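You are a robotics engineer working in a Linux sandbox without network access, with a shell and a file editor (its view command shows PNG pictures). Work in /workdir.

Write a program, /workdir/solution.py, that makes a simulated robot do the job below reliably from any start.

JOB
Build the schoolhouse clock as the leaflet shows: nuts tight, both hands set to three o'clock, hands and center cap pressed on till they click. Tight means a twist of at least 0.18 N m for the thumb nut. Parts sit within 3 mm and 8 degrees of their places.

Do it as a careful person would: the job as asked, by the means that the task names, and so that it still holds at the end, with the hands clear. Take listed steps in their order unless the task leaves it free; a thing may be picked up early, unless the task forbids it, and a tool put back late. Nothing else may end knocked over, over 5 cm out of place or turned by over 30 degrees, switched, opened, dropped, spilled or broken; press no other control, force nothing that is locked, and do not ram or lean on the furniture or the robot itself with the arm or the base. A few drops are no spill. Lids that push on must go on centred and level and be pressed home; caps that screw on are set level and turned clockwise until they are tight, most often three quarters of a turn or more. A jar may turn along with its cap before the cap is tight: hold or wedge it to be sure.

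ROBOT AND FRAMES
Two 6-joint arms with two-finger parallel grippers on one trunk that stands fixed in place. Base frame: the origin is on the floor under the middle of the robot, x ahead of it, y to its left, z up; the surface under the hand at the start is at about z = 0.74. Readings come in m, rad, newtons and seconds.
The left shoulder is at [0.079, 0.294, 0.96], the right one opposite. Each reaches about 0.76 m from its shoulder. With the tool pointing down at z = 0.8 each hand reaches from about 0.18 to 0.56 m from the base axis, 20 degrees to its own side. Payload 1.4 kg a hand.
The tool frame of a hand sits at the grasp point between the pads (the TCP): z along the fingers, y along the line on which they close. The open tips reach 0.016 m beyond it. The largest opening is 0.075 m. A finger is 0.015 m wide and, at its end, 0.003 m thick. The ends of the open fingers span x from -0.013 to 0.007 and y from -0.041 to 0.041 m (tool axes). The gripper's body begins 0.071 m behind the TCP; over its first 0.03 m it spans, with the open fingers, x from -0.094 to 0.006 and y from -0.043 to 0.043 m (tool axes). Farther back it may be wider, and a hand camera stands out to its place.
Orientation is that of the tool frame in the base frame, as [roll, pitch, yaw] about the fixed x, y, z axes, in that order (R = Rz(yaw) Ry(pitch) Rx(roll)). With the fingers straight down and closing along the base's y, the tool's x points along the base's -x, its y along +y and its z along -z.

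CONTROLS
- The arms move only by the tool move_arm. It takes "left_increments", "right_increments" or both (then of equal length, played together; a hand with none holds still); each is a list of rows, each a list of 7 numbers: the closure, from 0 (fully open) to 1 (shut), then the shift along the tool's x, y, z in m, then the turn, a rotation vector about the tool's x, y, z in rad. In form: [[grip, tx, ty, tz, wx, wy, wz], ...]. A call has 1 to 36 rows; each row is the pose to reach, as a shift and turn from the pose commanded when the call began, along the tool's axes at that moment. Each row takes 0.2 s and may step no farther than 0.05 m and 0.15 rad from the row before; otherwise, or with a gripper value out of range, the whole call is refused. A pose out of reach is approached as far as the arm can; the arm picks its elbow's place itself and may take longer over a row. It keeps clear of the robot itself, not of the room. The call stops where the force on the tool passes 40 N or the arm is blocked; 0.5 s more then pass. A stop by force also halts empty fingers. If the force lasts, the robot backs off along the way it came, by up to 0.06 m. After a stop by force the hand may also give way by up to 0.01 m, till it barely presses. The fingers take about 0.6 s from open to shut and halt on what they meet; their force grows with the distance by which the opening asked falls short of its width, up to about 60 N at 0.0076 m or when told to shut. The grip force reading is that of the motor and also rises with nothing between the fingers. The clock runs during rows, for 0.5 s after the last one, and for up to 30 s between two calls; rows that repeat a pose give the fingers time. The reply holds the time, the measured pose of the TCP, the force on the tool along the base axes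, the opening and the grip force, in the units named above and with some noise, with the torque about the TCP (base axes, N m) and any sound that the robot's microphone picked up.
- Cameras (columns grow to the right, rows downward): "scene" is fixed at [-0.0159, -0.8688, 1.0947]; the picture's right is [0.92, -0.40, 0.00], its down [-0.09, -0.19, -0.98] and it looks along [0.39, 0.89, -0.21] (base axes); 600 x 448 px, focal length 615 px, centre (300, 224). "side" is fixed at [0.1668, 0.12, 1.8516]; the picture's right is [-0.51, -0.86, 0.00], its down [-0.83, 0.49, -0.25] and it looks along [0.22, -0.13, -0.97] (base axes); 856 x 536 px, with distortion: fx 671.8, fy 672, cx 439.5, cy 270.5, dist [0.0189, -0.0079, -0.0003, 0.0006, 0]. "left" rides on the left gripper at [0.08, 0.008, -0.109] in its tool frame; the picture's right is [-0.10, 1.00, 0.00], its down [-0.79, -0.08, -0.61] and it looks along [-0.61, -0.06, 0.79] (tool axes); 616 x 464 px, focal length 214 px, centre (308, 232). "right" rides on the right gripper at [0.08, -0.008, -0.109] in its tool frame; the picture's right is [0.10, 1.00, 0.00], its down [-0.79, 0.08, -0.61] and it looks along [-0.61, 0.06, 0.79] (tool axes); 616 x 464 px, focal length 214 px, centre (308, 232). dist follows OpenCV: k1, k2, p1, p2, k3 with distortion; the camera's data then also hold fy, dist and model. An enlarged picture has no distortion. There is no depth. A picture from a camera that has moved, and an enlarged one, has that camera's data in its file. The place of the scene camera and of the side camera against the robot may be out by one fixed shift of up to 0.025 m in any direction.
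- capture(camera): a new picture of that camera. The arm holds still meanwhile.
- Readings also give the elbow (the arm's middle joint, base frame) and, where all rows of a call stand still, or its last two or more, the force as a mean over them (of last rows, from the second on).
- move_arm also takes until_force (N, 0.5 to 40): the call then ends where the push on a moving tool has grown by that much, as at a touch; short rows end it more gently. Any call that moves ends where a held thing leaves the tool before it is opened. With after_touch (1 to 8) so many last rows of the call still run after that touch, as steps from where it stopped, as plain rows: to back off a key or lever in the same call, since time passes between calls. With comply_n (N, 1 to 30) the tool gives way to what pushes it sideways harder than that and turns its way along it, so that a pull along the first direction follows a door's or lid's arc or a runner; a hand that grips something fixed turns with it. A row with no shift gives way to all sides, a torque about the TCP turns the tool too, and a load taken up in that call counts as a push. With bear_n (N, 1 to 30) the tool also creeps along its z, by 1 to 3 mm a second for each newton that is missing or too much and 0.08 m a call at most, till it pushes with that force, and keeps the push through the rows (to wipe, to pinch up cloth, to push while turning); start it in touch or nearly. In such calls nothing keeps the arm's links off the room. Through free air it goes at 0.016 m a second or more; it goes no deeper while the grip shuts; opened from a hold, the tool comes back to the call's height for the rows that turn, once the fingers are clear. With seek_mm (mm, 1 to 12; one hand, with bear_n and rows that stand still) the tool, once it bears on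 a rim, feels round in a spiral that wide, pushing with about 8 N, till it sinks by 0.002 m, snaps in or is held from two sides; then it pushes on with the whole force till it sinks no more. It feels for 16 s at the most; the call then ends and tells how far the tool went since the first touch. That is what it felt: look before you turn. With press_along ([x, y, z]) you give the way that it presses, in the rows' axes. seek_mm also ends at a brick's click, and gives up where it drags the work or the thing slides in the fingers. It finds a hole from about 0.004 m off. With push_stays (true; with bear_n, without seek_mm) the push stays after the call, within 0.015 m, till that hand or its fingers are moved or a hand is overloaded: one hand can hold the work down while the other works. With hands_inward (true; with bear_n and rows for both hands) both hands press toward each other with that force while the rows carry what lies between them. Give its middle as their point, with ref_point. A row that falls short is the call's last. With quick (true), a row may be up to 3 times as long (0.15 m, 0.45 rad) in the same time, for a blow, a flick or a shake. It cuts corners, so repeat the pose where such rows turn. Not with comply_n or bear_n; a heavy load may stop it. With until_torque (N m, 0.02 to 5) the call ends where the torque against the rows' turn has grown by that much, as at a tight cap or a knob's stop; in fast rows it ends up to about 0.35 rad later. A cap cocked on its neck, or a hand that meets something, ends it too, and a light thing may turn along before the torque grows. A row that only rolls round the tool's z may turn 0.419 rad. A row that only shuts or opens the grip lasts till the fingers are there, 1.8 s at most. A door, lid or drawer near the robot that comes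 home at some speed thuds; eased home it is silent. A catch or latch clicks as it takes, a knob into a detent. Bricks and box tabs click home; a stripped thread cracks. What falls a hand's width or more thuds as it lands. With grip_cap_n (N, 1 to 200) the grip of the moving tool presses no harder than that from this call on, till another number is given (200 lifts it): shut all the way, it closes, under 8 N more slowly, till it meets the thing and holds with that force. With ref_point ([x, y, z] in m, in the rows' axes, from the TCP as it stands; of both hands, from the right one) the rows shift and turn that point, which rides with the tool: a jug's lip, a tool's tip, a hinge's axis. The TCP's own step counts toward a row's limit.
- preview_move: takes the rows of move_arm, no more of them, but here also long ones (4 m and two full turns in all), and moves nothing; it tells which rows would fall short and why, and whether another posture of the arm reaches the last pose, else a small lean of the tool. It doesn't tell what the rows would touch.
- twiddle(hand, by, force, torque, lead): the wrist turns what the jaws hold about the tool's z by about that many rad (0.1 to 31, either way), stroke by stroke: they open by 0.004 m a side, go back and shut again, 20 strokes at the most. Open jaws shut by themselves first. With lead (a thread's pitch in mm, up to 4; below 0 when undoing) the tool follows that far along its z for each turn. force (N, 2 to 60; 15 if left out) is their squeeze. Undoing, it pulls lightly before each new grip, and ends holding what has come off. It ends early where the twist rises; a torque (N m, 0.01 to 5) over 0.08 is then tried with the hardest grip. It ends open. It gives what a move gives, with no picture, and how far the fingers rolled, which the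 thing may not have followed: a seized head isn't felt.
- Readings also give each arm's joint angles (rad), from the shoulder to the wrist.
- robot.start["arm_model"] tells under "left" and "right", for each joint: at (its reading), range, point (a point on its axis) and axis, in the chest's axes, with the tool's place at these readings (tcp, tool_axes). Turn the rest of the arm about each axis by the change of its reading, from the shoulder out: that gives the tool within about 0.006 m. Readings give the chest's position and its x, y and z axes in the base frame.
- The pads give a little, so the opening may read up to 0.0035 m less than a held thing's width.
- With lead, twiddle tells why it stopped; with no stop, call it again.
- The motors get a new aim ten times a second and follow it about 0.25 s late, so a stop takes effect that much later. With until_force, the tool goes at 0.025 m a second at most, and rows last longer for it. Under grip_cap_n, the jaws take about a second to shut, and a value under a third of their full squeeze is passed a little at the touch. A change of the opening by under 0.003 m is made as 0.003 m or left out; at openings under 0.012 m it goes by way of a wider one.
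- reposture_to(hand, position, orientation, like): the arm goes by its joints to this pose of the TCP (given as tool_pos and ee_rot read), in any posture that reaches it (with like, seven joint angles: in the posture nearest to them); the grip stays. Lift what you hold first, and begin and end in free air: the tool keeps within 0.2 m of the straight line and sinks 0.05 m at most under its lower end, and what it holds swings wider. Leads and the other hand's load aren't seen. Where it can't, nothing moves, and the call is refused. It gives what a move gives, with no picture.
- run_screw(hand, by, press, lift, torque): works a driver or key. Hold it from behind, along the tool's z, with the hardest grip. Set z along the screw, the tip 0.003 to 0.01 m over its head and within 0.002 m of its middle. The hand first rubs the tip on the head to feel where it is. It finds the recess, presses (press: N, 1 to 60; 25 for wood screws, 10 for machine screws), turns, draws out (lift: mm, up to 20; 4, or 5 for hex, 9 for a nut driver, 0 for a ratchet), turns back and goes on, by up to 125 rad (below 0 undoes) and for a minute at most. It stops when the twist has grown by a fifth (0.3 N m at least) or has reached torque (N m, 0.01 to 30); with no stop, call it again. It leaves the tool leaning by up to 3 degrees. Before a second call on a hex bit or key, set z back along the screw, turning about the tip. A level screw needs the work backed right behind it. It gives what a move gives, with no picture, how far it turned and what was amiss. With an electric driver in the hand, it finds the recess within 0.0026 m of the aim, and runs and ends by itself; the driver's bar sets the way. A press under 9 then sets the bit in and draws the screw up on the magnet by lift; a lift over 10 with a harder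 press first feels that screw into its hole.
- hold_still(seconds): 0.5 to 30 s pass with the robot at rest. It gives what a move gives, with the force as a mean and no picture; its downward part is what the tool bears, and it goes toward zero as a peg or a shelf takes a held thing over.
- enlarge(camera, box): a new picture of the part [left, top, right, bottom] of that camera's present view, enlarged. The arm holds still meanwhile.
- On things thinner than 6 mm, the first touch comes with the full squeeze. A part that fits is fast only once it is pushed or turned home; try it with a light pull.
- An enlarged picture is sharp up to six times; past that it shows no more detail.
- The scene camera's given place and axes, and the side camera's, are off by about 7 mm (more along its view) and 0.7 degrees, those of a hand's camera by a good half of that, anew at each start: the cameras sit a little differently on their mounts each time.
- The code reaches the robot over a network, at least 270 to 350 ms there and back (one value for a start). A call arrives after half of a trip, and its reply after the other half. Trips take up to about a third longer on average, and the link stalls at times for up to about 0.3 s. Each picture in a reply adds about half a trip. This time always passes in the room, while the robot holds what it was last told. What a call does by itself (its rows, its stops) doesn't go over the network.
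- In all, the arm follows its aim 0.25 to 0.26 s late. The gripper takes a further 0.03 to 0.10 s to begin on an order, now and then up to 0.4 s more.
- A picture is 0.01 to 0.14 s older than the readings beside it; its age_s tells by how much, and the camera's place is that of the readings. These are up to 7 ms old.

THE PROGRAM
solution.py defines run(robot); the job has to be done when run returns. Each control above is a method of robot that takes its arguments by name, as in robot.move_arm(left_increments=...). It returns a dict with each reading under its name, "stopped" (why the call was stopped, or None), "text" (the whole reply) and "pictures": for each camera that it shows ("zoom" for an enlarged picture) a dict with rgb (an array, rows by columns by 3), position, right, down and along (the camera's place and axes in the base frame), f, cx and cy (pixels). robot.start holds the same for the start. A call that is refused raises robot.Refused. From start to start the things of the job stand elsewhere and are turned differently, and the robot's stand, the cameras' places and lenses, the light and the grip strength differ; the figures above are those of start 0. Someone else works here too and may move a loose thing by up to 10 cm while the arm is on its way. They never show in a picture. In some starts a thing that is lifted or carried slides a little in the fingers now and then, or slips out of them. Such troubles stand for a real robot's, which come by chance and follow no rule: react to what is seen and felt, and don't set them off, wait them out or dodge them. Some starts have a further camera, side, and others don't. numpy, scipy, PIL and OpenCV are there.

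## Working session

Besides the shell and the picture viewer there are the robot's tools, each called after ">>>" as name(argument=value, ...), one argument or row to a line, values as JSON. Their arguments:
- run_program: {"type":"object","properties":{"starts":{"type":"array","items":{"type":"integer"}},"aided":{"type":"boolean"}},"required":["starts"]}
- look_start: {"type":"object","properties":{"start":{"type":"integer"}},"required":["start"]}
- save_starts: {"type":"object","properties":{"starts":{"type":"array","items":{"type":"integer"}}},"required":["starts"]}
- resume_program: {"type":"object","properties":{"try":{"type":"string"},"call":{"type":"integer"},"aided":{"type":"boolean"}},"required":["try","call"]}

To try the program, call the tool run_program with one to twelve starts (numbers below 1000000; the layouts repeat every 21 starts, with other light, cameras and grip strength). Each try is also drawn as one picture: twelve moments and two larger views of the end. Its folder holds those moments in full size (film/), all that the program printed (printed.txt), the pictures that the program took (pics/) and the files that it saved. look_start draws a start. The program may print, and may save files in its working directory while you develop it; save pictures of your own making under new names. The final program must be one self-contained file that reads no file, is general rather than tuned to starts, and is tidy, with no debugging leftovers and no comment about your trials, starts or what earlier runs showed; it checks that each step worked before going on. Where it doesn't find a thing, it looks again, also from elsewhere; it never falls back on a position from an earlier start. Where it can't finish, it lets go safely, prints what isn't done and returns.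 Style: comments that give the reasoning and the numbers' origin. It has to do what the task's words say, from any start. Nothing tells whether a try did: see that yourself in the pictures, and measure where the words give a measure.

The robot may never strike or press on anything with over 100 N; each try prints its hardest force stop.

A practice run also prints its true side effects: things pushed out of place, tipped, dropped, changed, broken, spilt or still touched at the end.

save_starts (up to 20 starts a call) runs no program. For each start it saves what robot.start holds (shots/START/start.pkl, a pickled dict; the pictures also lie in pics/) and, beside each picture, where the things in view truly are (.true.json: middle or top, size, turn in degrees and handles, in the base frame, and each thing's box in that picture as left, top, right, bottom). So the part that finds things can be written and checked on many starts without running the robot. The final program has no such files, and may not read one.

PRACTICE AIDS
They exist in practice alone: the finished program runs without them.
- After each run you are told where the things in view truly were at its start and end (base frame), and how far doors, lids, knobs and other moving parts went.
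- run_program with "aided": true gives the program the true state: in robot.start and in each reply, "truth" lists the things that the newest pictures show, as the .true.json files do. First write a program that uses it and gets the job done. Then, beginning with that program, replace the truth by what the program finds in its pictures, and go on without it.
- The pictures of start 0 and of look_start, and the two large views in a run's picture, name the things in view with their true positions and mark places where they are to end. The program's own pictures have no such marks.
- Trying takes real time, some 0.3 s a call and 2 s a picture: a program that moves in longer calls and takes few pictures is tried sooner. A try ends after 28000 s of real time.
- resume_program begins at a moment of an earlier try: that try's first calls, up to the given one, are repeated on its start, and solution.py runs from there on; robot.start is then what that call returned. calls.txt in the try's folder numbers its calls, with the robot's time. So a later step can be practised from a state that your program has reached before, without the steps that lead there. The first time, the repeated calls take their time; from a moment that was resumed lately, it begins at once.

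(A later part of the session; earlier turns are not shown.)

```bash
cd /workdir && wc -l src/*.py dev/*.py && cat src/a_base.py src/b_models.py
```

```text
   147 src/a_base.py
   102 src/b_models.py
   243 src/c_vision.py
   193 src/d_arm.py
   136 src/e_sight.py
   139 src/f_room.py
   306 src/g_bench.py
   254 src/h_plan.py
   423 src/i_moves.py
    38 src/j_job.py
     4 dev/all0.py
    62 dev/b0.py
    14 dev/build.py
    29 dev/calib0.py
    15 dev/dial_fit.py
    48 dev/dry.py
    42 dev/fitfing.py
    20 dev/fitparts.py
    24 dev/fitparts2.py
    18 dev/fr.py
    16 dev/kin0.py
    26 dev/lay.py
     7 dev/lib.py
    53 dev/m0.py
    16 dev/mont.py
     9 dev/show.py
     5 dev/sub.py
     9 dev/sv.py
    12 dev/t.py
    15 dev/t_room.py
    76 dev/tools.py
     7 dev/u.py
   105 dev/v0.py
    53 dev/x1.py
    20 dev/x10.py
    26 dev/x11.py
    25 dev/x12.py
    15 dev/x13.py
    25 dev/x14.py
    39 dev/x15.py
    11 dev/x16.py
    23 dev/x17.py
    18 dev/x18.py
    22 dev/x2.py
    34 dev/x3.py
    15 dev/x4.py
    20 dev/x5.py
    19 dev/x6.py
    20 dev/x7.py
    23 dev/x8.py
    25 dev/x9.py
    99 dev/xh.py
  3145 total
"""Build the schoolhouse clock."""
import re

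import cv2
import numpy as np
from scipy import ndimage
from scipy.optimize import least_squares
from scipy.spatial.distance import cdist
from scipy.spatial.transform import Rotation

inv = np.linalg.inv
norm = np.linalg.norm
MM = 1e-3
DEG = np.pi / 180


class Trouble(Exception):
    """A step did not work out; the caller may look again and retry."""


# ---------------------------------------------------------------- geometry

def rot(vector):
    return Rotation.from_rotvec(vector).as_matrix()


def rotvec(R):
    return Rotation.from_matrix(R).as_rotvec()


def about(axis, angle):
    """Rotation about a frame axis (0, 1, 2); angle may be an array."""
    angle = np.asarray(angle, float)
    i, j = (axis + 1) % 3, (axis + 2) % 3
    R = np.zeros(angle.shape + (3, 3))
    R[..., axis, axis] = 1
    R[..., i, i] = R[..., j, j] = np.cos(angle)
    R[..., j, i] = np.sin(angle)
    R[..., i, j] = -np.sin(angle)
    return R


def pose(R=np.eye(3), p=(0, 0, 0)):
    """4 x 4 pose(s) from rotation(s) and position(s)."""
    R, p = np.asarray(R, float), np.asarray(p, float)
    T = np.zeros(np.broadcast_shapes(R.shape[:-2], p.shape[:-1]) + (4, 4))
    T[..., :3, :3], T[..., :3, 3], T[..., 3, 3] = R, p, 1
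    return T


def shift(x=0.0, y=0.0, z=0.0):
    return pose(p=(x, y, z))


def spin(angle):
    return pose(about(2, angle))


def apply(T, points):
    return np.asarray(points) @ T[:3, :3].T + T[:3, 3]


def twist(T):
    return np.r_[T[:3, 3], rotvec(T[:3, :3])]


def untwist(x):
    return pose(rot(x[3:]), x[:3])


def wrap(angle):
    return (angle + np.pi) % (2 * np.pi) - np.pi


def yaw_of(T):
    return np.arctan2(T[1, 0], T[0, 0])


def lean_of(T):
    """Angle between a pose's z axis and the vertical."""
    return np.arccos(np.clip(T[2, 2], -1, 1))


def flat(T):
    """The pose with its z axis set upright."""
    return pose(about(2, yaw_of(T)), T[:3, 3])


# -------------------------------------------------------------- kinematics
# Link sizes and joint ranges are those of robot.start["arm_model"].  The six
# angles here are base yaw, shoulder, elbow, wrist pitch, wrist side tilt and
# roll, with the same sense for both arms.

DOWN = np.diag([-1.0, 1.0, -1.0])      # fingers down, closing along y
UPPER_ARM = 0.264
FOREARM = np.array([0.245, 0, 0.060])
WRIST_DROP = 0.074                     # pitch axis to the wrist's centre
WRIST_TO_TCP = np.array([0.044, 0, 0.1663])
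FULL_STRETCH = UPPER_ARM + norm(FOREARM)
LOWEST = np.array([-2.58, -1.535, 0.24, -1.535, -1.535, -2.059])
HIGHEST = np.array([2.58, 2.059, 3.054, 1.535, 1.535, 2.059])


def forward(base, q):
    """Pose of the TCP for six joint angles."""
    elbow = q[1] + q[2] - np.pi / 2
    pitch = elbow + q[3] - np.pi / 2
    wrist = ((0.02, 0, 0) + about(1, q[1]) @ (0, 0, UPPER_ARM)
             + about(1, elbow) @ FOREARM + about(1, pitch) @ (0, 0, -WRIST_DROP))
    R = about(2, q[0]) @ about(1, pitch) @ about(0, q[4]) @ about(2, q[5]) @ DOWN
    return pose(R, base + about(2, q[0]) @ wrist + R @ WRIST_TO_TCP)


def inverse(base, T):
    """Joint angles for TCP pose(s), and the stretch (m) that is left."""
    R = T[..., :3, :3]
    wrist = T[..., :3, 3] - R @ WRIST_TO_TCP - base
    yaw = np.arctan2(wrist[..., 1], wrist[..., 0])
    M = about(2, -yaw) @ R @ DOWN
    pitch = np.arctan2(M[..., 0, 2], M[..., 2, 2])
    x = np.hypot(wrist[..., 0], wrist[..., 1]) - 0.02 + WRIST_DROP * np.sin(pitch)
    z = wrist[..., 2] + WRIST_DROP * np.cos(pitch)
    span = np.hypot(x, z)
    cosine = (UPPER_ARM ** 2 + span ** 2 - FOREARM @ FOREARM) / (2 * UPPER_ARM * span)
    shoulder = np.pi / 2 - np.arctan2(z, x) - np.arccos(np.clip(cosine, -1, 1))
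    elbow = np.arctan2(FOREARM[2], FOREARM[0]) - np.arctan2(
        z - UPPER_ARM * np.cos(shoulder), x - UPPER_ARM * np.sin(shoulder))
    q = np.stack([yaw, shoulder, elbow - shoulder + np.pi / 2, pitch - elbow + np.pi / 2,
                  -np.arcsin(np.clip(M[..., 1, 2], -1, 1)),
                  np.arctan2(M[..., 1, 0], M[..., 1, 1])], -1)
    return q, FULL_STRETCH - span


def way(base, A, B):
    """Poses from A to B: evenly by the joints, but with the height on a straight line."""
    a, b = inverse(base, A)[0], inverse(base, B)[0]
    n = 2 + int(max(norm(B[:3, 3] - A[:3, 3]) / 0.03, norm(b - a) / 0.12))
    poses = []
    for t in (1 - np.cos(np.arange(1, n + 1) * np.pi / n)) / 2:
        poses.append(forward(base, a + t * (b - a)))
        poses[-1][2, 3] = A[2, 3] + t * (B[2, 3] - A[2, 3])
    return poses


def tool_axes(yaw, tilt=0.0):
    """Fingers down, leaning by tilt so that they point towards azimuth yaw."""
    return about(2, yaw) @ about(1, -np.asarray(tilt, float)) @ DOWN


# ------------------------------------------------------------------ shapes
# A shape is a list of convex pieces (corner points, material), bottom first,
# so that painting them in order gives the view from above.  Sizes are in mm,
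# measured in enlarged pictures of the kit.  The origin is under the bore; on
# the back and the dial +y is twelve o'clock and +x three o'clock.

def circle(diameter, z, centre=(0, 0), corners=48):
    a = np.arange(corners) * 2 * np.pi / corners
    r = diameter / 2 * (1 + (np.pi / corners) ** 2 / 3)     # same mean radius
    return np.c_[centre[0] + r * np.cos(a), centre[1] + r * np.sin(a),
                 np.full(corners, z)] * MM


def cylinder(diameter, z0, z1, chamfer=0.0, centre=(0, 0)):
    return np.vstack([circle(diameter, z0, centre), circle(diameter, z1 - chamfer, centre),
                      circle(diameter - 2 * chamfer, z1, centre)])


def prism(corners, z0, z1):
    return np.array([(x, y, z) for z in (z0, z1) for x, y in corners]) * MM


def wheel(teeth, root, tip, widths, height):
    """The root disc and the teeth; widths are at a tooth's foot, middle, tip."""
    radii = (root / 2 - 0.5, (root + tip) / 4, tip / 2)
    tooth = prism([(r, s * w / 2) for r, w in zip(radii, widths) for s in (-1, 1)], 0, height)
    return [tooth @ about(2, 2 * np.pi * k / teeth) for k in range(teeth)] + [
        cylinder(root, 0, height)]


def clock_hand(hub, stem, neck, barb, tip):
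    return [prism([(x, s * stem / 2) for x in (hub / 2 - 2, neck) for s in (-1, 1)], 0, 2.65),
            prism([(neck, -barb / 2), (tip, 0), (neck, barb / 2)], 0, 2.65),
            cylinder(hub, 0, 8.3, 0.55)]


def coloured(pieces, material):
    return [(piece, material) for piece in pieces]


def moved(shape, T):
    return [(apply(T, piece), material) for piece, material in shape]


POSTS = ((0, 84.7), (57.5, -57.5), (-57.5, -57.5))
SHORT_PIN = (32.25, 0)
PLATE_TOP, POST_TOP, STUD_TOP, SHORT_PIN_TOP, LONG_PIN_TOP = 8.1, 24.2, 34.8, 23.4, 61.2
DIAL_TOP = 4.0

BACK_PLATE = coloured([prism([(-72.2, -72.3), (72.2, -72.3), (72.2, 63.6), (-72.2, 63.6)],
                             0, PLATE_TOP),
                       prism([(-78.3, 63.6), (78.3, 63.6), (0, 114.4)], 0, PLATE_TOP)], "wood")
BACK_POSTS = [(cylinder(15.9, PLATE_TOP, POST_TOP, 0, c), "post") for c in POSTS]
STUDS = [(cylinder(6, POST_TOP, STUD_TOP, 0.9, c), "steel") for c in POSTS]
PINS = [(cylinder(4.9, PLATE_TOP, SHORT_PIN_TOP, 0.8, SHORT_PIN), "steel"),
        (cylinder(5.9, PLATE_TOP, LONG_PIN_TOP, 0.9), "steel")]

SHAPES = {
    "back": BACK_PLATE + BACK_POSTS + STUDS + PINS,
    "minute gear": coloured(wheel(10, 12.2, 18.85, (2.2, 2.4, 0.7), 6.6)
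                            + [cylinder(11.9, 6.6, 38), cylinder(9.8, 38, 45.95)], "yellow"),
    "double gear": coloured(wheel(30, 44.65, 51.15, (3.7, 2.45, 0.8), 6.05)
                            + [cylinder(13, 6, 15)], "green"),
    "hour gear": coloured(wheel(32, 47.8, 54.35, (3.7, 2.45, 0.85), 6.05)
                          + [cylinder(21, 6, 22), cylinder(18.1, 22, 30.5, 0.5)], "blue"),
    "dial": [(prism([(-72.6, -72.6), (72.6, -72.6), (72.6, 62.2), (-72.6, 62.2)],
                    DIAL_TOP, DIAL_TOP), "red"),
             (prism([(-81.2, 62.2), (81.2, 62.2), (0, 114.9)], DIAL_TOP, DIAL_TOP), "roof"),
             (circle(128.9, DIAL_TOP), "yellow"), (circle(124.5, DIAL_TOP), "white"),
             (cylinder(50, DIAL_TOP, 12), "unseen")],
    "nut": [(cylinder(25.9, 0, 10, 0.4), "dark")],
    "hour hand": coloured(clock_hand(27, 9.05, 26.35, 14.95, 39.3), "red"),
    "minute hand": coloured(clock_hand(19.95, 6.3, 44.55, 12.25, 57.4), "blue"),
    "cap": [(cylinder(17.1, 0, 10.4, 2.0), "yellow")],
}

# What stands out of the dial once the gears are on, in the back's frame.
AXLE = [(cylinder(21, 28, 36.6), "unseen"), (cylinder(18.1, 36.6, 45, 0.5), "blue"),
        (cylinder(11.9, 45, 46.1), "yellow"), (cylinder(9.8, 46.1, 54.05), "yellow"),
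        (cylinder(5.9, 54.05, LONG_PIN_TOP, 0.9), "unseen")]

TIP_Z = 0.016      # the fingers' ends, along the tool's z


def finger_shape(opening):
    """Both fingers and the gripper's body, in the tool frame."""
    shape = []
    for side in (-1, 1):
        def section(z, rear, front_thickness, rear_thickness):
            x, y = 6.5 + 0.0094 * (16 - z), opening / MM / 2 + 0.028 * (16 - z)
            return [(x, side * y, z), (x, side * (y + front_thickness), z),
                    (rear, side * y, z), (rear, side * (y + rear_thickness), z)]
        end, knee = section(16, -6.0, 2.96, 2.96), section(-10.2, -28.0, 6.73, 6.73)
        middle = section(-30, -41.6, 14.2, 11.4)
        root = section(-50, -94, 24, 24) + section(-71, -94, 27, 27)
        shape += [(np.array(end + knee) * MM, "dark"), (np.array(knee + middle) * MM, "dark"),
                  (np.array(middle + root) * MM, "unseen")]
    body = [(x, y) for x in (-94, 7) for y in (-52, 52)]
    return shape + [(prism(body, -101, -68), "unseen"),
                    (cylinder(84, -150, -101, 0, (-44, 0)), "unseen")]
```

```bash
cd /workdir && cat src/d_arm.py src/f_room.py
```

```text
# --------------------------------------------------------------------- arm

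TABLE = 0.74
# Friction makes each joint trail its aim by this much (rad), as small moves to
# and fro show; the shoulder's grows by 0.028 for each metre of the hand's lever.
SLACK = np.array([5, 4, 8, 6.5, 3.5, 6.5]) * 1e-3
# N m per rad by which a joint is held off its aim, from pushes on the table.
STIFFNESS = np.array([80, 80, 80, 10, 10, 10])
# What the motors' readings miss: six joint offsets (rad), then the bending
# (rad per m of lever under the hand's weight) of joints two to five.
FLAWS = np.array([0, -0.02, 0, 0, 0, 0, 0.025, 0.01, 0.12, 0.06])
FLAWS_SIGMA = np.array([0.015, 0.02, 0.03, 0.04, 0.04, 0.05, 0.03, 0.05, 0.06, 0.08])
HAND_CENTRE = np.array([-0.04, 0, -0.12])
FULL_OPENING = 0.075


def camera_pose(picture):
    axes = np.array([picture["right"], picture["down"], picture["along"]], float).T
    return pose(Rotation.from_matrix(axes).as_matrix(), picture["position"])


def view_of(picture, T):
    return View(np.asarray(picture["rgb"], np.float32), picture["f"],
                (picture["cx"] - 0.5, picture["cy"] - 0.5), T)


def between(A, B, step=0.03, turn=0.12):
    """Evenly spaced poses on the straight way from A (left out) to B."""
    way = twist(inv(A) @ B)
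    n = max(1, int(np.ceil(max(norm(way[:3]) / step, norm(way[3:]) / turn))))
    return [A @ untwist(way * k / n) for k in range(1, n + 1)]


class Arm:
    """One arm.  Poses passed in are true ones; aims and readings are the motors'."""

    def __init__(self, robot, side):
        self.robot, self.side = robot, side
        self.base = np.array([0.06, 0.3 if side == "left" else -0.3, 0.96])
        self.flaws = FLAWS.copy()
        self.sag = np.zeros(6)     # by how much the joints rest short of their aim here
        self.opening = FULL_OPENING
        self.load = None           # the part in the fingers
        self.held = None           # its pose in the tool frame
        self.grasp = None          # the tool's pose on it, as that was planned
        self.snaps = 0             # how many clicks have been heard
        self.note(robot.start)
        self.aim = self.reading
        self.mount = inv(self.reading) @ camera_pose(robot.start["pictures"][side])
        self.balance = white_balance(robot.start["pictures"][side]["rgb"])

    def note(self, reply):
        self.reply = reply
        self.reading = pose(Rotation.from_euler("xyz", reply[self.side + "_ee_rot"]).as_matrix(),
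                            reply[self.side + "_tool_pos"])
        self.width = reply[self.side + "_gripper_width"]
        self.snaps += "snap" in reply["text"]

    def joints(self, T):
        return inverse(self.base, T)[0]

    def azimuth(self, point):
        return np.arctan2(point[1] - self.base[1], point[0] - self.base[0])

    def levers(self, q):
        """How far (m) the hand's weight hangs out from joints two to five."""
        elbow = q[1] + q[2] - np.pi / 2
        pitch = elbow + q[3] - np.pi / 2
        hand = (apply(forward(self.base, q), HAND_CENTRE) - self.base) @ about(2, q[0])
        joints = np.cumsum([0.02, UPPER_ARM * np.sin(q[1]), (about(1, elbow) @ FOREARM)[0]])
        return np.r_[hand[0] - joints, -hand[1] * np.cos(pitch)]

    def errors(self, q, flaws):
        return flaws[:6] + np.r_[0, flaws[6:] * self.levers(q), 0]

    def actual(self, reading):
        q = self.joints(reading)
        return forward(self.base, q + self.errors(q, self.flaws))

    def nominal(self, T):
        """What the motors read when the tool truly is at T."""
        q = true = self.joints(T)
        for _ in range(3):
            q = true - self.errors(q, self.flaws)
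        return forward(self.base, q)

    @property
    def tool(self):
        return self.actual(self.reading)

    def play(self, aims, opening=None, **options):
        """Run through the aims, in as few calls as the limits on rows allow."""
        if opening is not None:
            self.opening = opening
        grip = float(np.clip(1 - self.opening / FULL_OPENING, 0, 1))
        turn = 0.40 if options.get("quick") else 0.14
        steps = []
        for T in aims:
            steps += between(steps[-1] if steps else self.aim, T, 0.045, turn)
        while steps:
            rows = [np.zeros(6)]
            for T in steps[:36]:
                row = twist(inv(self.aim) @ T)
                if norm(row[3:] - rows[-1][3:]) > np.pi:         # past half a turn
                    row[3:] *= 1 - 2 * np.pi / norm(row[3:])
                if norm(row[3:] - rows[-1][3:]) > 1.06 * turn or norm(row[3:]) > 4.2:
                    break
                rows.append(row)
            done, steps = [self.aim] + steps[:len(rows) - 1], steps[len(rows) - 1:]
            self.note(self.robot.move_arm(
                **{self.side + "_increments": [[grip, *map(float, row)] for row in rows[1:]]},
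                **options))
            record("play", self, options, rows[1:])  #dev
            short = re.search(r"out of reach[^\n]*?row (\d+)", self.reply["text"])
            if self.reply["stopped"]:
                self.aim = self.reading
                raise Trouble(f"the {self.side} arm was stopped: {self.reply['stopped']}")
            if short:
                self.aim = done[int(short.group(1)) - 1]
                raise Trouble(f"the {self.side} arm fell short")
            self.aim = done[-1]

    def travel(self, stops, opening=None):
        """Go through free air by way of these poses."""
        aims = [self.aim]
        for T in stops:
            aims += way(self.base, aims[-1], self.nominal(T))
        self.play(aims[1:], opening)
        self.sag = np.zeros(6)

    def bend(self, q, push):
        """How far beyond q the joints must aim to push down with this force."""
        z = [forward(self.base, q + d)[2, 3] for d in np.eye(7, 6) * 1e-5]
        return -push * (np.array(z[:6]) - z[6]) / 1e-5 / STIFFNESS

    def follow(self, poses, opening=None, push=0.0, **options):
        """Run through true poses, each joint led by its slack so that none lags.

        push (N, one for all poses or one each) is kept up after the last pose.
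        """
        q = np.array([self.joints(self.nominal(T)) for T in poses])
        q = q + [self.bend(a, n) for a, n in zip(q, np.broadcast_to(push, len(q)))]
        steps = np.diff(q, axis=0, prepend=[self.joints(self.reading)])
        slack = SLACK + (0, 0.028 * self.levers(q[-1])[0], 0, 0, 0, 0)
        lead = slack * np.tanh(steps / (0.3 * max(0.1, 1 / len(q)) * slack))
        self.play([forward(self.base, a + self.sag) for a in np.vstack([q + lead, q[-1:]])],
                  opening, **options)

    def glide(self, T, step=0.01):
        """Go straight to T."""
        self.follow(between(self.tool, T, step))

    def settle(self, T, step=0.01):
        """Glide through free air; half of the miss is taken for sag, the rest for chance."""
        self.glide(T, step)
        self.sag = self.sag + 0.5 * (self.joints(self.nominal(T)) - self.joints(self.reading))

    def ease(self):
        """Stop pushing."""
        self.play(between(self.aim, self.reading, 0.012))

    def rise(self, height):
        self.glide(shift(z=height) @ self.tool, 0.012)

    def tool_for(self, T):
        """The tool pose that brings the load to T; a round one need not be turned for it."""
        if self.load is None or self.load.name in ROUND:
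            T = T @ spin(yaw_of(self.grasp @ self.held))
        return T @ inv(self.held)

    def set_fingers(self, opening):
        self.play([self.aim], opening)

    def look(self, points=None, margin=1.25):
        """A picture of the hand's camera, enlarged round the points if any are given."""
        T = self.tool @ self.mount
        if points is None:
            reply, name = self.robot.capture(camera=self.side), self.side
        else:
            whole = view_of(self.robot.start["pictures"][self.side], T)
            size = np.array([whole.width, whole.height])
            uv = whole.pixels(points)
            half = size / 2 * np.clip((np.ptp(uv, axis=0) / size).max() * margin, 1 / 6, 1)
            middle = np.clip((uv.min(0) + uv.max(0)) / 2, half, size - half)
            box = [int(x) for x in np.r_[middle - half, middle + half]]
            reply, name = self.robot.enlarge(camera=self.side, box=box), "zoom"
        self.snaps += "snap" in reply["text"]
        view = view_of(reply["pictures"][name], T)
        view.rgb = view.rgb * self.balance
        view.hide(finger_shape(self.width), self.tool)
        return view


# -------------------------------------------------------------------- room
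# The table is mapped on a grid.  Nothing is known about things that are not
# of the kit, except that the bare table does not show where they stand.

CELL = 0.003
GRID_CORNER = np.array([-0.09, -0.72])
GRID = GRID_CORNER + CELL * np.indices((340, 480)).transpose(1, 2, 0)
LEVELS = np.array([3, 8.5, 12, 16, 23, 31, 38, 47, 62, 80, 100, 130, 160, 200, 250]) * MM


def cell(points):
    index = np.round((np.asarray(points)[..., :2] - GRID_CORNER) / CELL).astype(int)
    index = np.clip(index, 0, np.array(GRID.shape[:2]) - 1)
    return index[..., 0], index[..., 1]


def distance_to(mask):
    return CELL * cv2.distanceTransform((~mask).astype(np.uint8), cv2.DIST_L2, 5).clip(0, 999)


def heights_of(pieces):
    """A map of how high above the table these convex pieces stand."""
    heights = np.zeros(GRID.shape[:2], np.float32)
    for piece in sorted(pieces, key=lambda piece: piece[:, 2].max()):
        paint(heights, ((piece[:, :2] - GRID_CORNER) / CELL)[:, ::-1], piece[:, 2].max() - TABLE)
    return heights


def bare_pixels(view, near):
    """Where the picture has the colour that the table has round a point.

    Shadows keep the ratios of the colours.  The table is bluer than the wall
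    and the paper, so the bluer of the grey pixels give its tint.
    """
    tint, cast, green = tints(view.rgb)
    ground = view.on_plane(np.indices(tint.shape)[::-1].transpose(1, 2, 0), TABLE)
    grey = (np.abs(tint) < 0.35) & (np.abs(cast) < 0.12) & (green > 4.2) & (view.hidden == 0)
    sample = grey & (norm(ground - near, axis=2) < 0.22)
    if sample.sum() < 1500:
        return None
    tint -= np.percentile(tint[sample], 65)
    return ((tint > -0.045) & (tint < 0.11) & (np.abs(cast - np.median(cast[sample])) < 0.06)
            & (green > np.median(green[sample]) - 0.65))


class Room:
    """The bare table, its near edge, the walls at its ends, and foreign things."""

    def __init__(self, views, kit, near):
        """kit lists (shape, pose) of the parts as they lay when the views were taken."""
        ground = np.dstack([GRID, np.full(GRID.shape[:2], TABLE)])
        votes = np.zeros((2,) + GRID.shape[:2])
        for view in views:
            bare = bare_pixels(view, near)
            if bare is None:
                continue
            uv = view.pixels(ground)
            u, v = np.clip(uv, 0, (view.width - 1, view.height - 1)).astype(int).transpose(2, 0, 1)
            covered = sum(view.labels(shape, T) > 0 for shape, T in kit)
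            seen = view.inside(uv) & (view.hidden[v, u] == 0) & (covered[v, u] == 0)
            weight = seen / norm(ground - view.T[:3, 3], axis=2) ** 2
            votes += weight * bare[v, u], weight
        under_kit = heights_of([piece for shape, T in kit for piece, _ in moved(shape, T)]) > 0
        bare = (votes[0] > 0.4 * votes[1]) | (distance_to(under_kit) < 0.012)
        # Specks of either kind are noise: the smallest thing here is 17 mm wide.
        bare = ndimage.binary_opening(ndimage.binary_closing(bare, iterations=2), iterations=4)
        regions, _ = ndimage.label(bare)
        self.bare = np.isin(regions, regions[under_kit & bare])

        # The near edge is the side, facing the robot, along which most table lies.
        points, best = GRID[self.bare], 0
        for angle in np.arange(-60, 61) * DEG:
            depth = points @ (np.cos(angle), np.sin(angle))
            edge = np.percentile(depth, 1)
            count = (depth < edge + 0.03).sum()
            if count > best:
                best, self.axes, self.edge = count, about(2, angle)[:2, :2], edge
        # Where the table ends to the left or right, a wall has to be expected.
        across = points @ self.axes[:, 1]
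        self.ends = np.percentile(across, (0.3, 99.7))
        # A foreign thing may be taller the wider it is: the leaflet rises by 1.6 to 1.
        foreign = ~self.bare & (GRID @ self.axes[:, 0] > self.edge + 0.015)
        self.heights = foreign * np.clip(1.6 * distance_to(self.bare), 0.02, LEVELS[-1])


def hand_balls(opening):
    """Centres (tool frame) and radii of balls that enclose a hand.

    The farther from the fingertips, the less sure is a ball's place, so 3 % of
    that distance are added to its radius.
    """
    half = opening / MM / 2
    balls = [(x, side * (half + y), z, radius)
             for xs, y, z, radius in (((-3.5, 4), 1.5, 13.5, 2.5), ((-10, 2), 2.5, 2, 4.5),
                                      ((-22, -10, 1), 4, -10, 6), ((-34, -17, -1), 8, -30, 8),
                                      ((-80, -55, -30, -6), 12, -58, 13))
             for x in xs for side in (-1, 1)]
    balls += [(x, y, -85, 17) for x in (-78, -44, -9) for y in (-46, -15, 15, 46)]
    balls += [(x, y, -115, 21) for x in (25, 58, 88) for y in (-8, 8)]       # camera
    balls += [(-44, 0, -145, 50), (-44, 0, -195, 55), (-44, 0, -240, 52)]    # wrist
    balls = np.array(balls) * MM
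    return balls[:, :3], balls[:, 3] + 0.03 * norm(balls[:, :3] - (0, 0, TIP_Z), axis=1)


def carried(T, points):
    """Points of the tool frame in the base frame, for an array of tool poses."""
    return points @ np.swapaxes(T[..., :3, :3], -1, -2) + T[..., None, :3, 3]


def off_platform(points):
    """Distance from the block that the arms stand on, with the robot's own margin."""
    return np.hypot(np.maximum(points[..., 0] - 0.15, 0), np.maximum(points[..., 2] - 0.895, 0))


class Obstacles:
    """The room, these convex pieces, and for each arm the rest of the robot."""

    def __init__(self, room, pieces, robot):
        self.room, self.robot = room, robot
        heights = np.maximum(room.heights, heights_of(pieces))
        self.maps = np.dstack([distance_to(heights > low) for low in np.r_[MM, LEVELS[:-1]]])

    def distance(self, arm, points):
        above = np.maximum(points[..., 2:] - TABLE - LEVELS, 0)
        across = points[..., :2] @ self.room.axes[:, 1]
        centres, radii = self.robot[arm]
        return np.minimum.reduce([
            np.hypot(self.maps[cell(points)], above).min(-1), off_platform(points),
            across - self.room.ends[0], self.room.ends[1] - across,
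            (cdist(points.reshape(-1, 3), centres) - radii).min(1).reshape(across.shape)])

    def clearance(self, arm, T, opening):
        """Free room (m) round the hand at tool pose(s) T; only its tips may near the table."""
        centres, radii = hand_balls(opening)
        points = carried(T, centres)
        over_table = (points[..., 2] - TABLE - radii)[..., centres[:, 2] < -0.02].min(-1)
        return np.minimum((self.distance(arm, points) - radii).min(-1), over_table)
```

```bash
cd /workdir && cat src/g_bench.py
```

```text
# ------------------------------------------------------------------- bench

KIT = ("back", "dial", "minute gear", "double gear", "hour gear", "nut", "nut", "nut",
       "hour hand", "minute hand", "cap")
# Arguments of outlook().  The first is where a hand rests; the first four
# show the whole table, the others are for a second look.
OUTLOOKS = ((0, 0.16, 0, 0.26), (0.6, 0.26, 0.3, 0.24), (0.55, 0.42, 0.6, 0.22),
            (0, 0.24, 0.3, 0.26), (0.3, 0.36, 0.45, 0.2), (0.8, 0.34, 0.3, 0.17),
            (0.3, 0.22, 0, 0.17), (0.5, 0.5, 0.7, 0.18))
# Roll, tilt and distance of the views of the back that calibrate an arm.
POSTURES = ((0, 0.35, 0.28), (1.3, 0.25, 0.17), (-1.3, 0.25, 0.17), (0, 0, 0.12), (0.5, 0.7, 0.2))
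# How far (m, rad) a pose may be from its guess: before calibration, and after.
UNSURE = (0.02, 0.02, 0.02, 0.06, 0.06, 0.15)
LYING = (0.01, 0.01, 0.002, 0.004, 0.004, 0.3)


def extent(name):
    return norm(corners(SHAPES[name], np.eye(4))[:, :2], axis=1).max()


def on_table(T):
    return pose(about(2, yaw_of(T)), (T[0, 3], T[1, 3], TABLE))


class Part:
    def __init__(self, name):
        self.name, self.shape = name, SHAPES[name]
        self.pose = None       # where it lies loose; None if not known, held or fitted
        self.seat = None       # once it is on the back, its pose there
        self.done = False      # it is also pressed home or screwed tight


class Bench:
    """The arms, and all that is known of what lies on the table."""

    def __init__(self, robot):
        self.arms = [Arm(robot, "left"), Arm(robot, "right")]
        self.parts = [Part(name) for name in KIT]
        self.back, self.dial = self.parts[:2]
        self.room = None

    def other(self, arm):
        return self.arms[1 - self.arms.index(arm)]

    def placed(self):
        """Each part that is not in a hand or missing, with its pose."""
        return ([(part, part.pose) for part in self.parts if part.pose is not None]
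                + [(part, self.back.pose @ part.seat) for part in self.parts
                   if part.seat is not None and self.back.pose is not None])

    # Getting about

    def obstacles(self, without=(), axis=None, resting=False):
        """All but the parts without and the pieces that stand on the vertical axis.

        resting supposes the other hand at rest, wherever it is now.
        """
        pieces = [piece for part, T in self.placed() if part not in without
                  for piece, _ in moved(part.shape, T)
                  if axis is None or norm(piece.mean(0)[:2] - axis[:2]) > 0.005]
        columns = [arm.base - (0, 0, down) for arm in self.arms for down in (0, 0.06)]
        robot = {}
        for arm in self.arms:
            other = self.other(arm)
            T = outlook(other, *OUTLOOKS[0]) if resting else other.tool
            centres, radii = hand_balls(other.opening)
            # The robot refuses to bring its arms closer than about 25 mm.
            robot[arm] = (np.vstack([apply(T, centres), columns]), np.r_[radii + 0.025, [0.06] * 4])
        return Obstacles(self.room, pieces, robot)

    def go(self, arm, T, opening=None):
        """Travel to T by the lowest way that keeps clear of everything."""
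        if self.room is None:
            return arm.travel([T], opening)
        obstacles, start, best = self.obstacles(), arm.tool, (-np.inf, None)
        widest = max(arm.width, opening or 0)
        load = np.zeros((1, 3)) if arm.load is None else corners(arm.load.shape, arm.held)[::3]

        def raised(T, height):
            lowest = apply(T, np.vstack([load, [(0, 0, TIP_Z)]]))[:, 2].min()
            T = shift(z=max(TABLE + height - lowest, 0)) @ T
            while inverse(arm.base, T)[1] < 0.015:
                T = shift(*about(2, arm.azimuth(T[:3, 3])) @ (-0.005, 0, 0)) @ T
            return T

        def routes():
            yield [T]
            # The wrist rolls on the way; where that hits something, at the end or the start.
            for roll in (None, arm.joints(start)[5], arm.joints(T)[5]):
                for height in (0.04, 0.06, 0.085, 0.11, 0.15, 0.2):
                    A, B = raised(start, height), raised(T, height)
                    rolled = [] if roll is None else [
                        raised(forward(arm.base, np.r_[arm.joints(P)[:5], roll]), height)
                        for P in (A, B)]
                    yield [A, *rolled, B, T]

        for stops in routes():
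            poses = np.array([start] + [P for A, B in zip([start] + stops, stops)
                                        for P in way(arm.base, A, B)])
            points = carried(poses, load)
            room = np.minimum.reduce([obstacles.clearance(arm, poses, widest),
                                      obstacles.distance(arm, points).min(1),
                                      points[..., 2].min(1) - TABLE])
            # In full flight the arm sags and cuts corners by up to 15 mm.
            needed = np.minimum.reduce([
                room[end] - 0.002 + 0.4 * norm(poses[:, :3, 3] - poses[end, :3, 3], axis=1)
                for end in (0, -1)]).clip(max=0.02)
            best = max(best, ((room - needed).min(), stops), key=lambda option: option[0])
            if best[1] is stops: self.why = (arm, poses, room, needed, obstacles, widest, points)  #dev
            if best[0] >= 0:
                break
        log("go", arm.side, len(best[1]), best[0] * 1e3, mm(T))  #dev
        if best[0] < -0.012:
            raise Trouble("there is no clear way")
        arm.travel(best[1], opening)

    def rest(self, arm):
        T = outlook(arm, *OUTLOOKS[0])
        if norm(arm.tool[:3, 3] - T[:3, 3]) > 0.04:
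            self.go(arm, T)

    # Finding things

    def survey(self):
        """Calibrate both arms, find the parts and map the table."""
        for arm in self.arms:
            self.rest(arm)
        calibration, views = Calibration(self.arms), []
        for arm in self.arms:
            self.calibrate(arm, calibration)
            for where in OUTLOOKS[3::-1]:
                self.go(arm, outlook(arm, *where))
                views.append((arm, arm.reading, self.spot(arm, self.parts, 0.75)))
        for arm, reading, view in views:
            view.T = arm.actual(reading) @ arm.mount
        self.search()
        self.room = Room([view for _, _, view in views],
                         [(part.shape, T) for part, T in self.placed()], self.back.pose[:3, 3])
        self.views = views  #dev

    def calibrate(self, arm, calibration):
        """Look at the fingers, and at the back in five postures."""
        mounted, count = False, 0
        for where in OUTLOOKS[1:]:
            self.go(arm, outlook(arm, *where))
            whole = arm.look()
            guesses = [place_in(whole, "back", T, 0.05, UNSURE) for T in blobs(whole, "back")]
            guess, share = max(guesses + [(None, 0)], key=lambda guess: guess[1])
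            log("back?", share, len(guesses))  #dev
            if share > 0.6:
                break
        else:
            raise Trouble("the clock's back is nowhere to be seen")
        for roll, tilt, distance in POSTURES * 2:
            self.go(arm, lookout(arm, apply(guess, (0, 0.015, 0)), roll, tilt, distance))
            mounted = mounted or find_mount(arm)
            view = arm.look(corners(self.back.shape, guess), 1.5)
            T, share = place_in(view, "back", guess, 0.05, UNSURE, (0, -0.1, 0.1))
            snap("back", view, (self.back.shape, T))  #dev
            log("posture", share, mm(T))  #dev
            if share > 0.6:
                guess = self.back.pose = on_table(calibration.add(arm, T))
                count += 1
            if count >= len(POSTURES) and mounted:
                log("flaws", arm.flaws * 1e3, calibration.misfit(np.r_[self.arms[0].flaws, self.arms[1].flaws])[20:].std())  #dev
                return
        raise Trouble(f"the {arm.side} hand's camera could not be calibrated")

    def missing(self, parts):
        return [part for part in parts if part.pose is None and part.seat is None
                and all(arm.load is not part for arm in self.arms)]

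    def look(self, arm, points=None, margin=1.25):
        """A picture in which the arm's load and the other hand are masked."""
        view, other = arm.look(points, margin), self.other(arm)
        if arm.load:
            view.hide(arm.load.shape, arm.tool @ arm.held)
        if apply(inv(view.T), corners(finger_shape(0), other.tool))[:, 2].min() > 0.02:
            view.hide(finger_shape(other.width), other.tool)
        return view

    def spot(self, arm, parts, needed, whole=None):
        """From where the arm is, look for those of the parts that are missing."""
        whole = whole or self.look(arm)
        bare = bare_pixels(whole, whole.on_plane(whole.centre, TABLE))
        for name in dict.fromkeys(part.name for part in self.missing(parts)):
            missing = [part for part in self.missing(parts) if part.name == name]
            shape, steps = self.clock_shape() if name == "back" else SHAPES[name], LOOKS[name][1]
            for T in blobs(whole, "dial" if name == "back" and self.dial.seat is not None else name):
                if not missing or any(norm(T[:2, 3] - at[:2, 3]) < 0.6 * extent(part.name)
                                      for part, at in self.placed()):
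                    continue
                # The leaflet shows the same parts, but without table round them.
                uv = whole.pixels(apply(T, circle(2 * extent(name) / MM + 16, 0)))
                u, v = uv[whole.inside(uv)].astype(int).T
                if bare is not None and bare[v, u].sum() < 0.25 * len(uv):
                    continue
                T, score = match(whole, shape, T, 0.015 + 0.3 * extent(name),
                                 np.arange(steps) * 2 * np.pi / steps)
                if score > 0.1:
                    view = self.look(arm, corners(shape, T), 1.6)
                    T, share = place_in(view, name, T, 0.01, LYING, shape=shape)
                    log("spot", name, score, share, mm(T))  #dev
                    snap("spot" + name, view, (shape, T))  #dev
                    if share > needed - 0.1 * (name in LARGE):
                        missing.pop(0).pose = on_table(T)
        return whole

    def search(self):
        """Look from many places, less strictly the second time, till no part is missing."""
        for needed in (0.75, 0.66):
            for arm in self.arms:
                for where in OUTLOOKS[1:]:
                    if not self.missing(self.parts):
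                        return
                    self.rest(self.other(arm))
                    self.go(arm, outlook(arm, *where))
                    self.spot(arm, self.parts, needed)
        if self.missing(self.parts):
            raise Trouble("not found: " + ", ".join(p.name for p in self.missing(self.parts)))

    def watch(self, arm):
        """Make sure that no loose part in view has been moved."""
        whole, gone = self.look(arm), {}
        for part, T in self.placed():
            uv = whole.pixels(corners(part.shape, T))
            if part.seat is not None or part is self.back or not whole.inside(uv, 10).all():
                continue
            u, v = uv.astype(int).T
            if (whole.hidden[v, u].mean() < 0.2 and np.ptp(uv, axis=0).min() > 10
                    and match(whole, part.shape, T, 0.012)[1] < 0.1):
                gone[part], part.pose = T, None
        self.spot(arm, list(gone), 0.75, whole)
        shifted = [part.name for part, T in gone.items()
                   if part.pose is not None and norm(part.pose[:2, 3] - T[:2, 3]) > 0.015]
        for part in self.missing(gone):
            log("unseen", part.name)  #dev
            part.pose = gone[part]         # it may merely stand behind another
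        if shifted:
            raise Trouble("moved meanwhile: " + ", ".join(shifted))

    # Measuring closely

    def clock_shape(self):
        """The back, or the dial once that is on it, with the other fitted parts masking it."""
        shape = self.back.shape
        if self.dial.seat is not None:
            shape = moved(self.dial.shape, self.dial.seat) + coloured(
                [piece for piece, _ in STUDS], "unseen")
        return shape + [(corners(part.shape, part.seat), "unseen") for part in self.parts[2:]
                        if part.seat is not None]

    def see_clock(self, arm, search=0.015):
        """Measure the clock's pose; it is known to within search (m)."""
        shape, T = self.clock_shape(), self.back.pose
        view = self.look(arm, corners(shape, T), 1.2)
        if search > 5 * MM:
            T, _ = match(view, shape, T, search, (0, -0.07, 0.07))
        T, share = fit(view, shape, T, (0.005, 0.005, 0.003, 0.01, 0.01, 0.1),
                       (30, 20, 12, 8, 4, 3, 2))
        snap("clock", view, (shape, T))  #dev
        log("clock", share, mm(T))  #dev
        if share < 0.4:
            raise Trouble("the clock is not where it was")
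        self.back.pose = T

    def measure(self, arm, part, T, search, sigma, margin=1.7):
        """A part's pose from an enlarged picture, and the share of it that fits."""
        shape = self.clock_shape() if part is self.back else part.shape
        view = arm.look(corners(shape, T), margin)
        turns = (0, -0.15, 0.15) if LOOKS[part.name][1] > 1 else (0,)
        # Mostly the guess is right to a few pixels, and then no search can mislead.
        best = fit(view, shape, T, sigma, (8, 4, 3))
        if best[1] < 0.9:
            best = max(best, place_in(view, part.name, T, search, sigma, turns, shape),
                       key=lambda result: result[1])
        T, share = best
        snap(part.name, view, (shape, T))  #dev
        return T, share

    def locate(self, arm, part, search):
        """Measure the pose of a loose part under the hand."""
        T, share = self.measure(arm, part, part.pose, search, LYING,
                                1.3 + 2 * search / extent(part.name))
        log("locate", part.name, share, mm(T), "moved", (T - part.pose)[:3, 3] * 1e3)  #dev
        if share < 0.55:
            raise Trouble(f"the {part.name} is not where it was")
        part.pose = flat(T)

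    def see_load(self, arm):
        """Measure how the part sits in the fingers, where it may have slid or tipped."""
        part, guess = arm.load, arm.tool @ arm.held
        if abs(arm.width - GRIPS[part.name][0] * MM) > 0.005:
            raise Trouble(f"the {part.name} is not in the fingers")
        T, share = self.measure(arm, part, guess, 0.006, (0.003,) * 3 + (0.002, 0.002, 0.2))
        if share < 0.85:
            tipped, better = self.measure(arm, part, T, 0.004, (0.003,) * 3 + (0.1, 0.1, 0.2))
            log("  tipped?", share, better, mm(inv(guess) @ tipped))  #dev
            if better > share + 0.08:
                T, share = tipped, better
        log("load", part.name, share, arm.width * 1e3, "change", mm(inv(guess) @ T), "in tool", (inv(arm.tool) @ T)[:3, 3] * 1e3)  #dev
        if share > 0.55:
            arm.held = inv(arm.tool) @ T
        return share > 0.55
```

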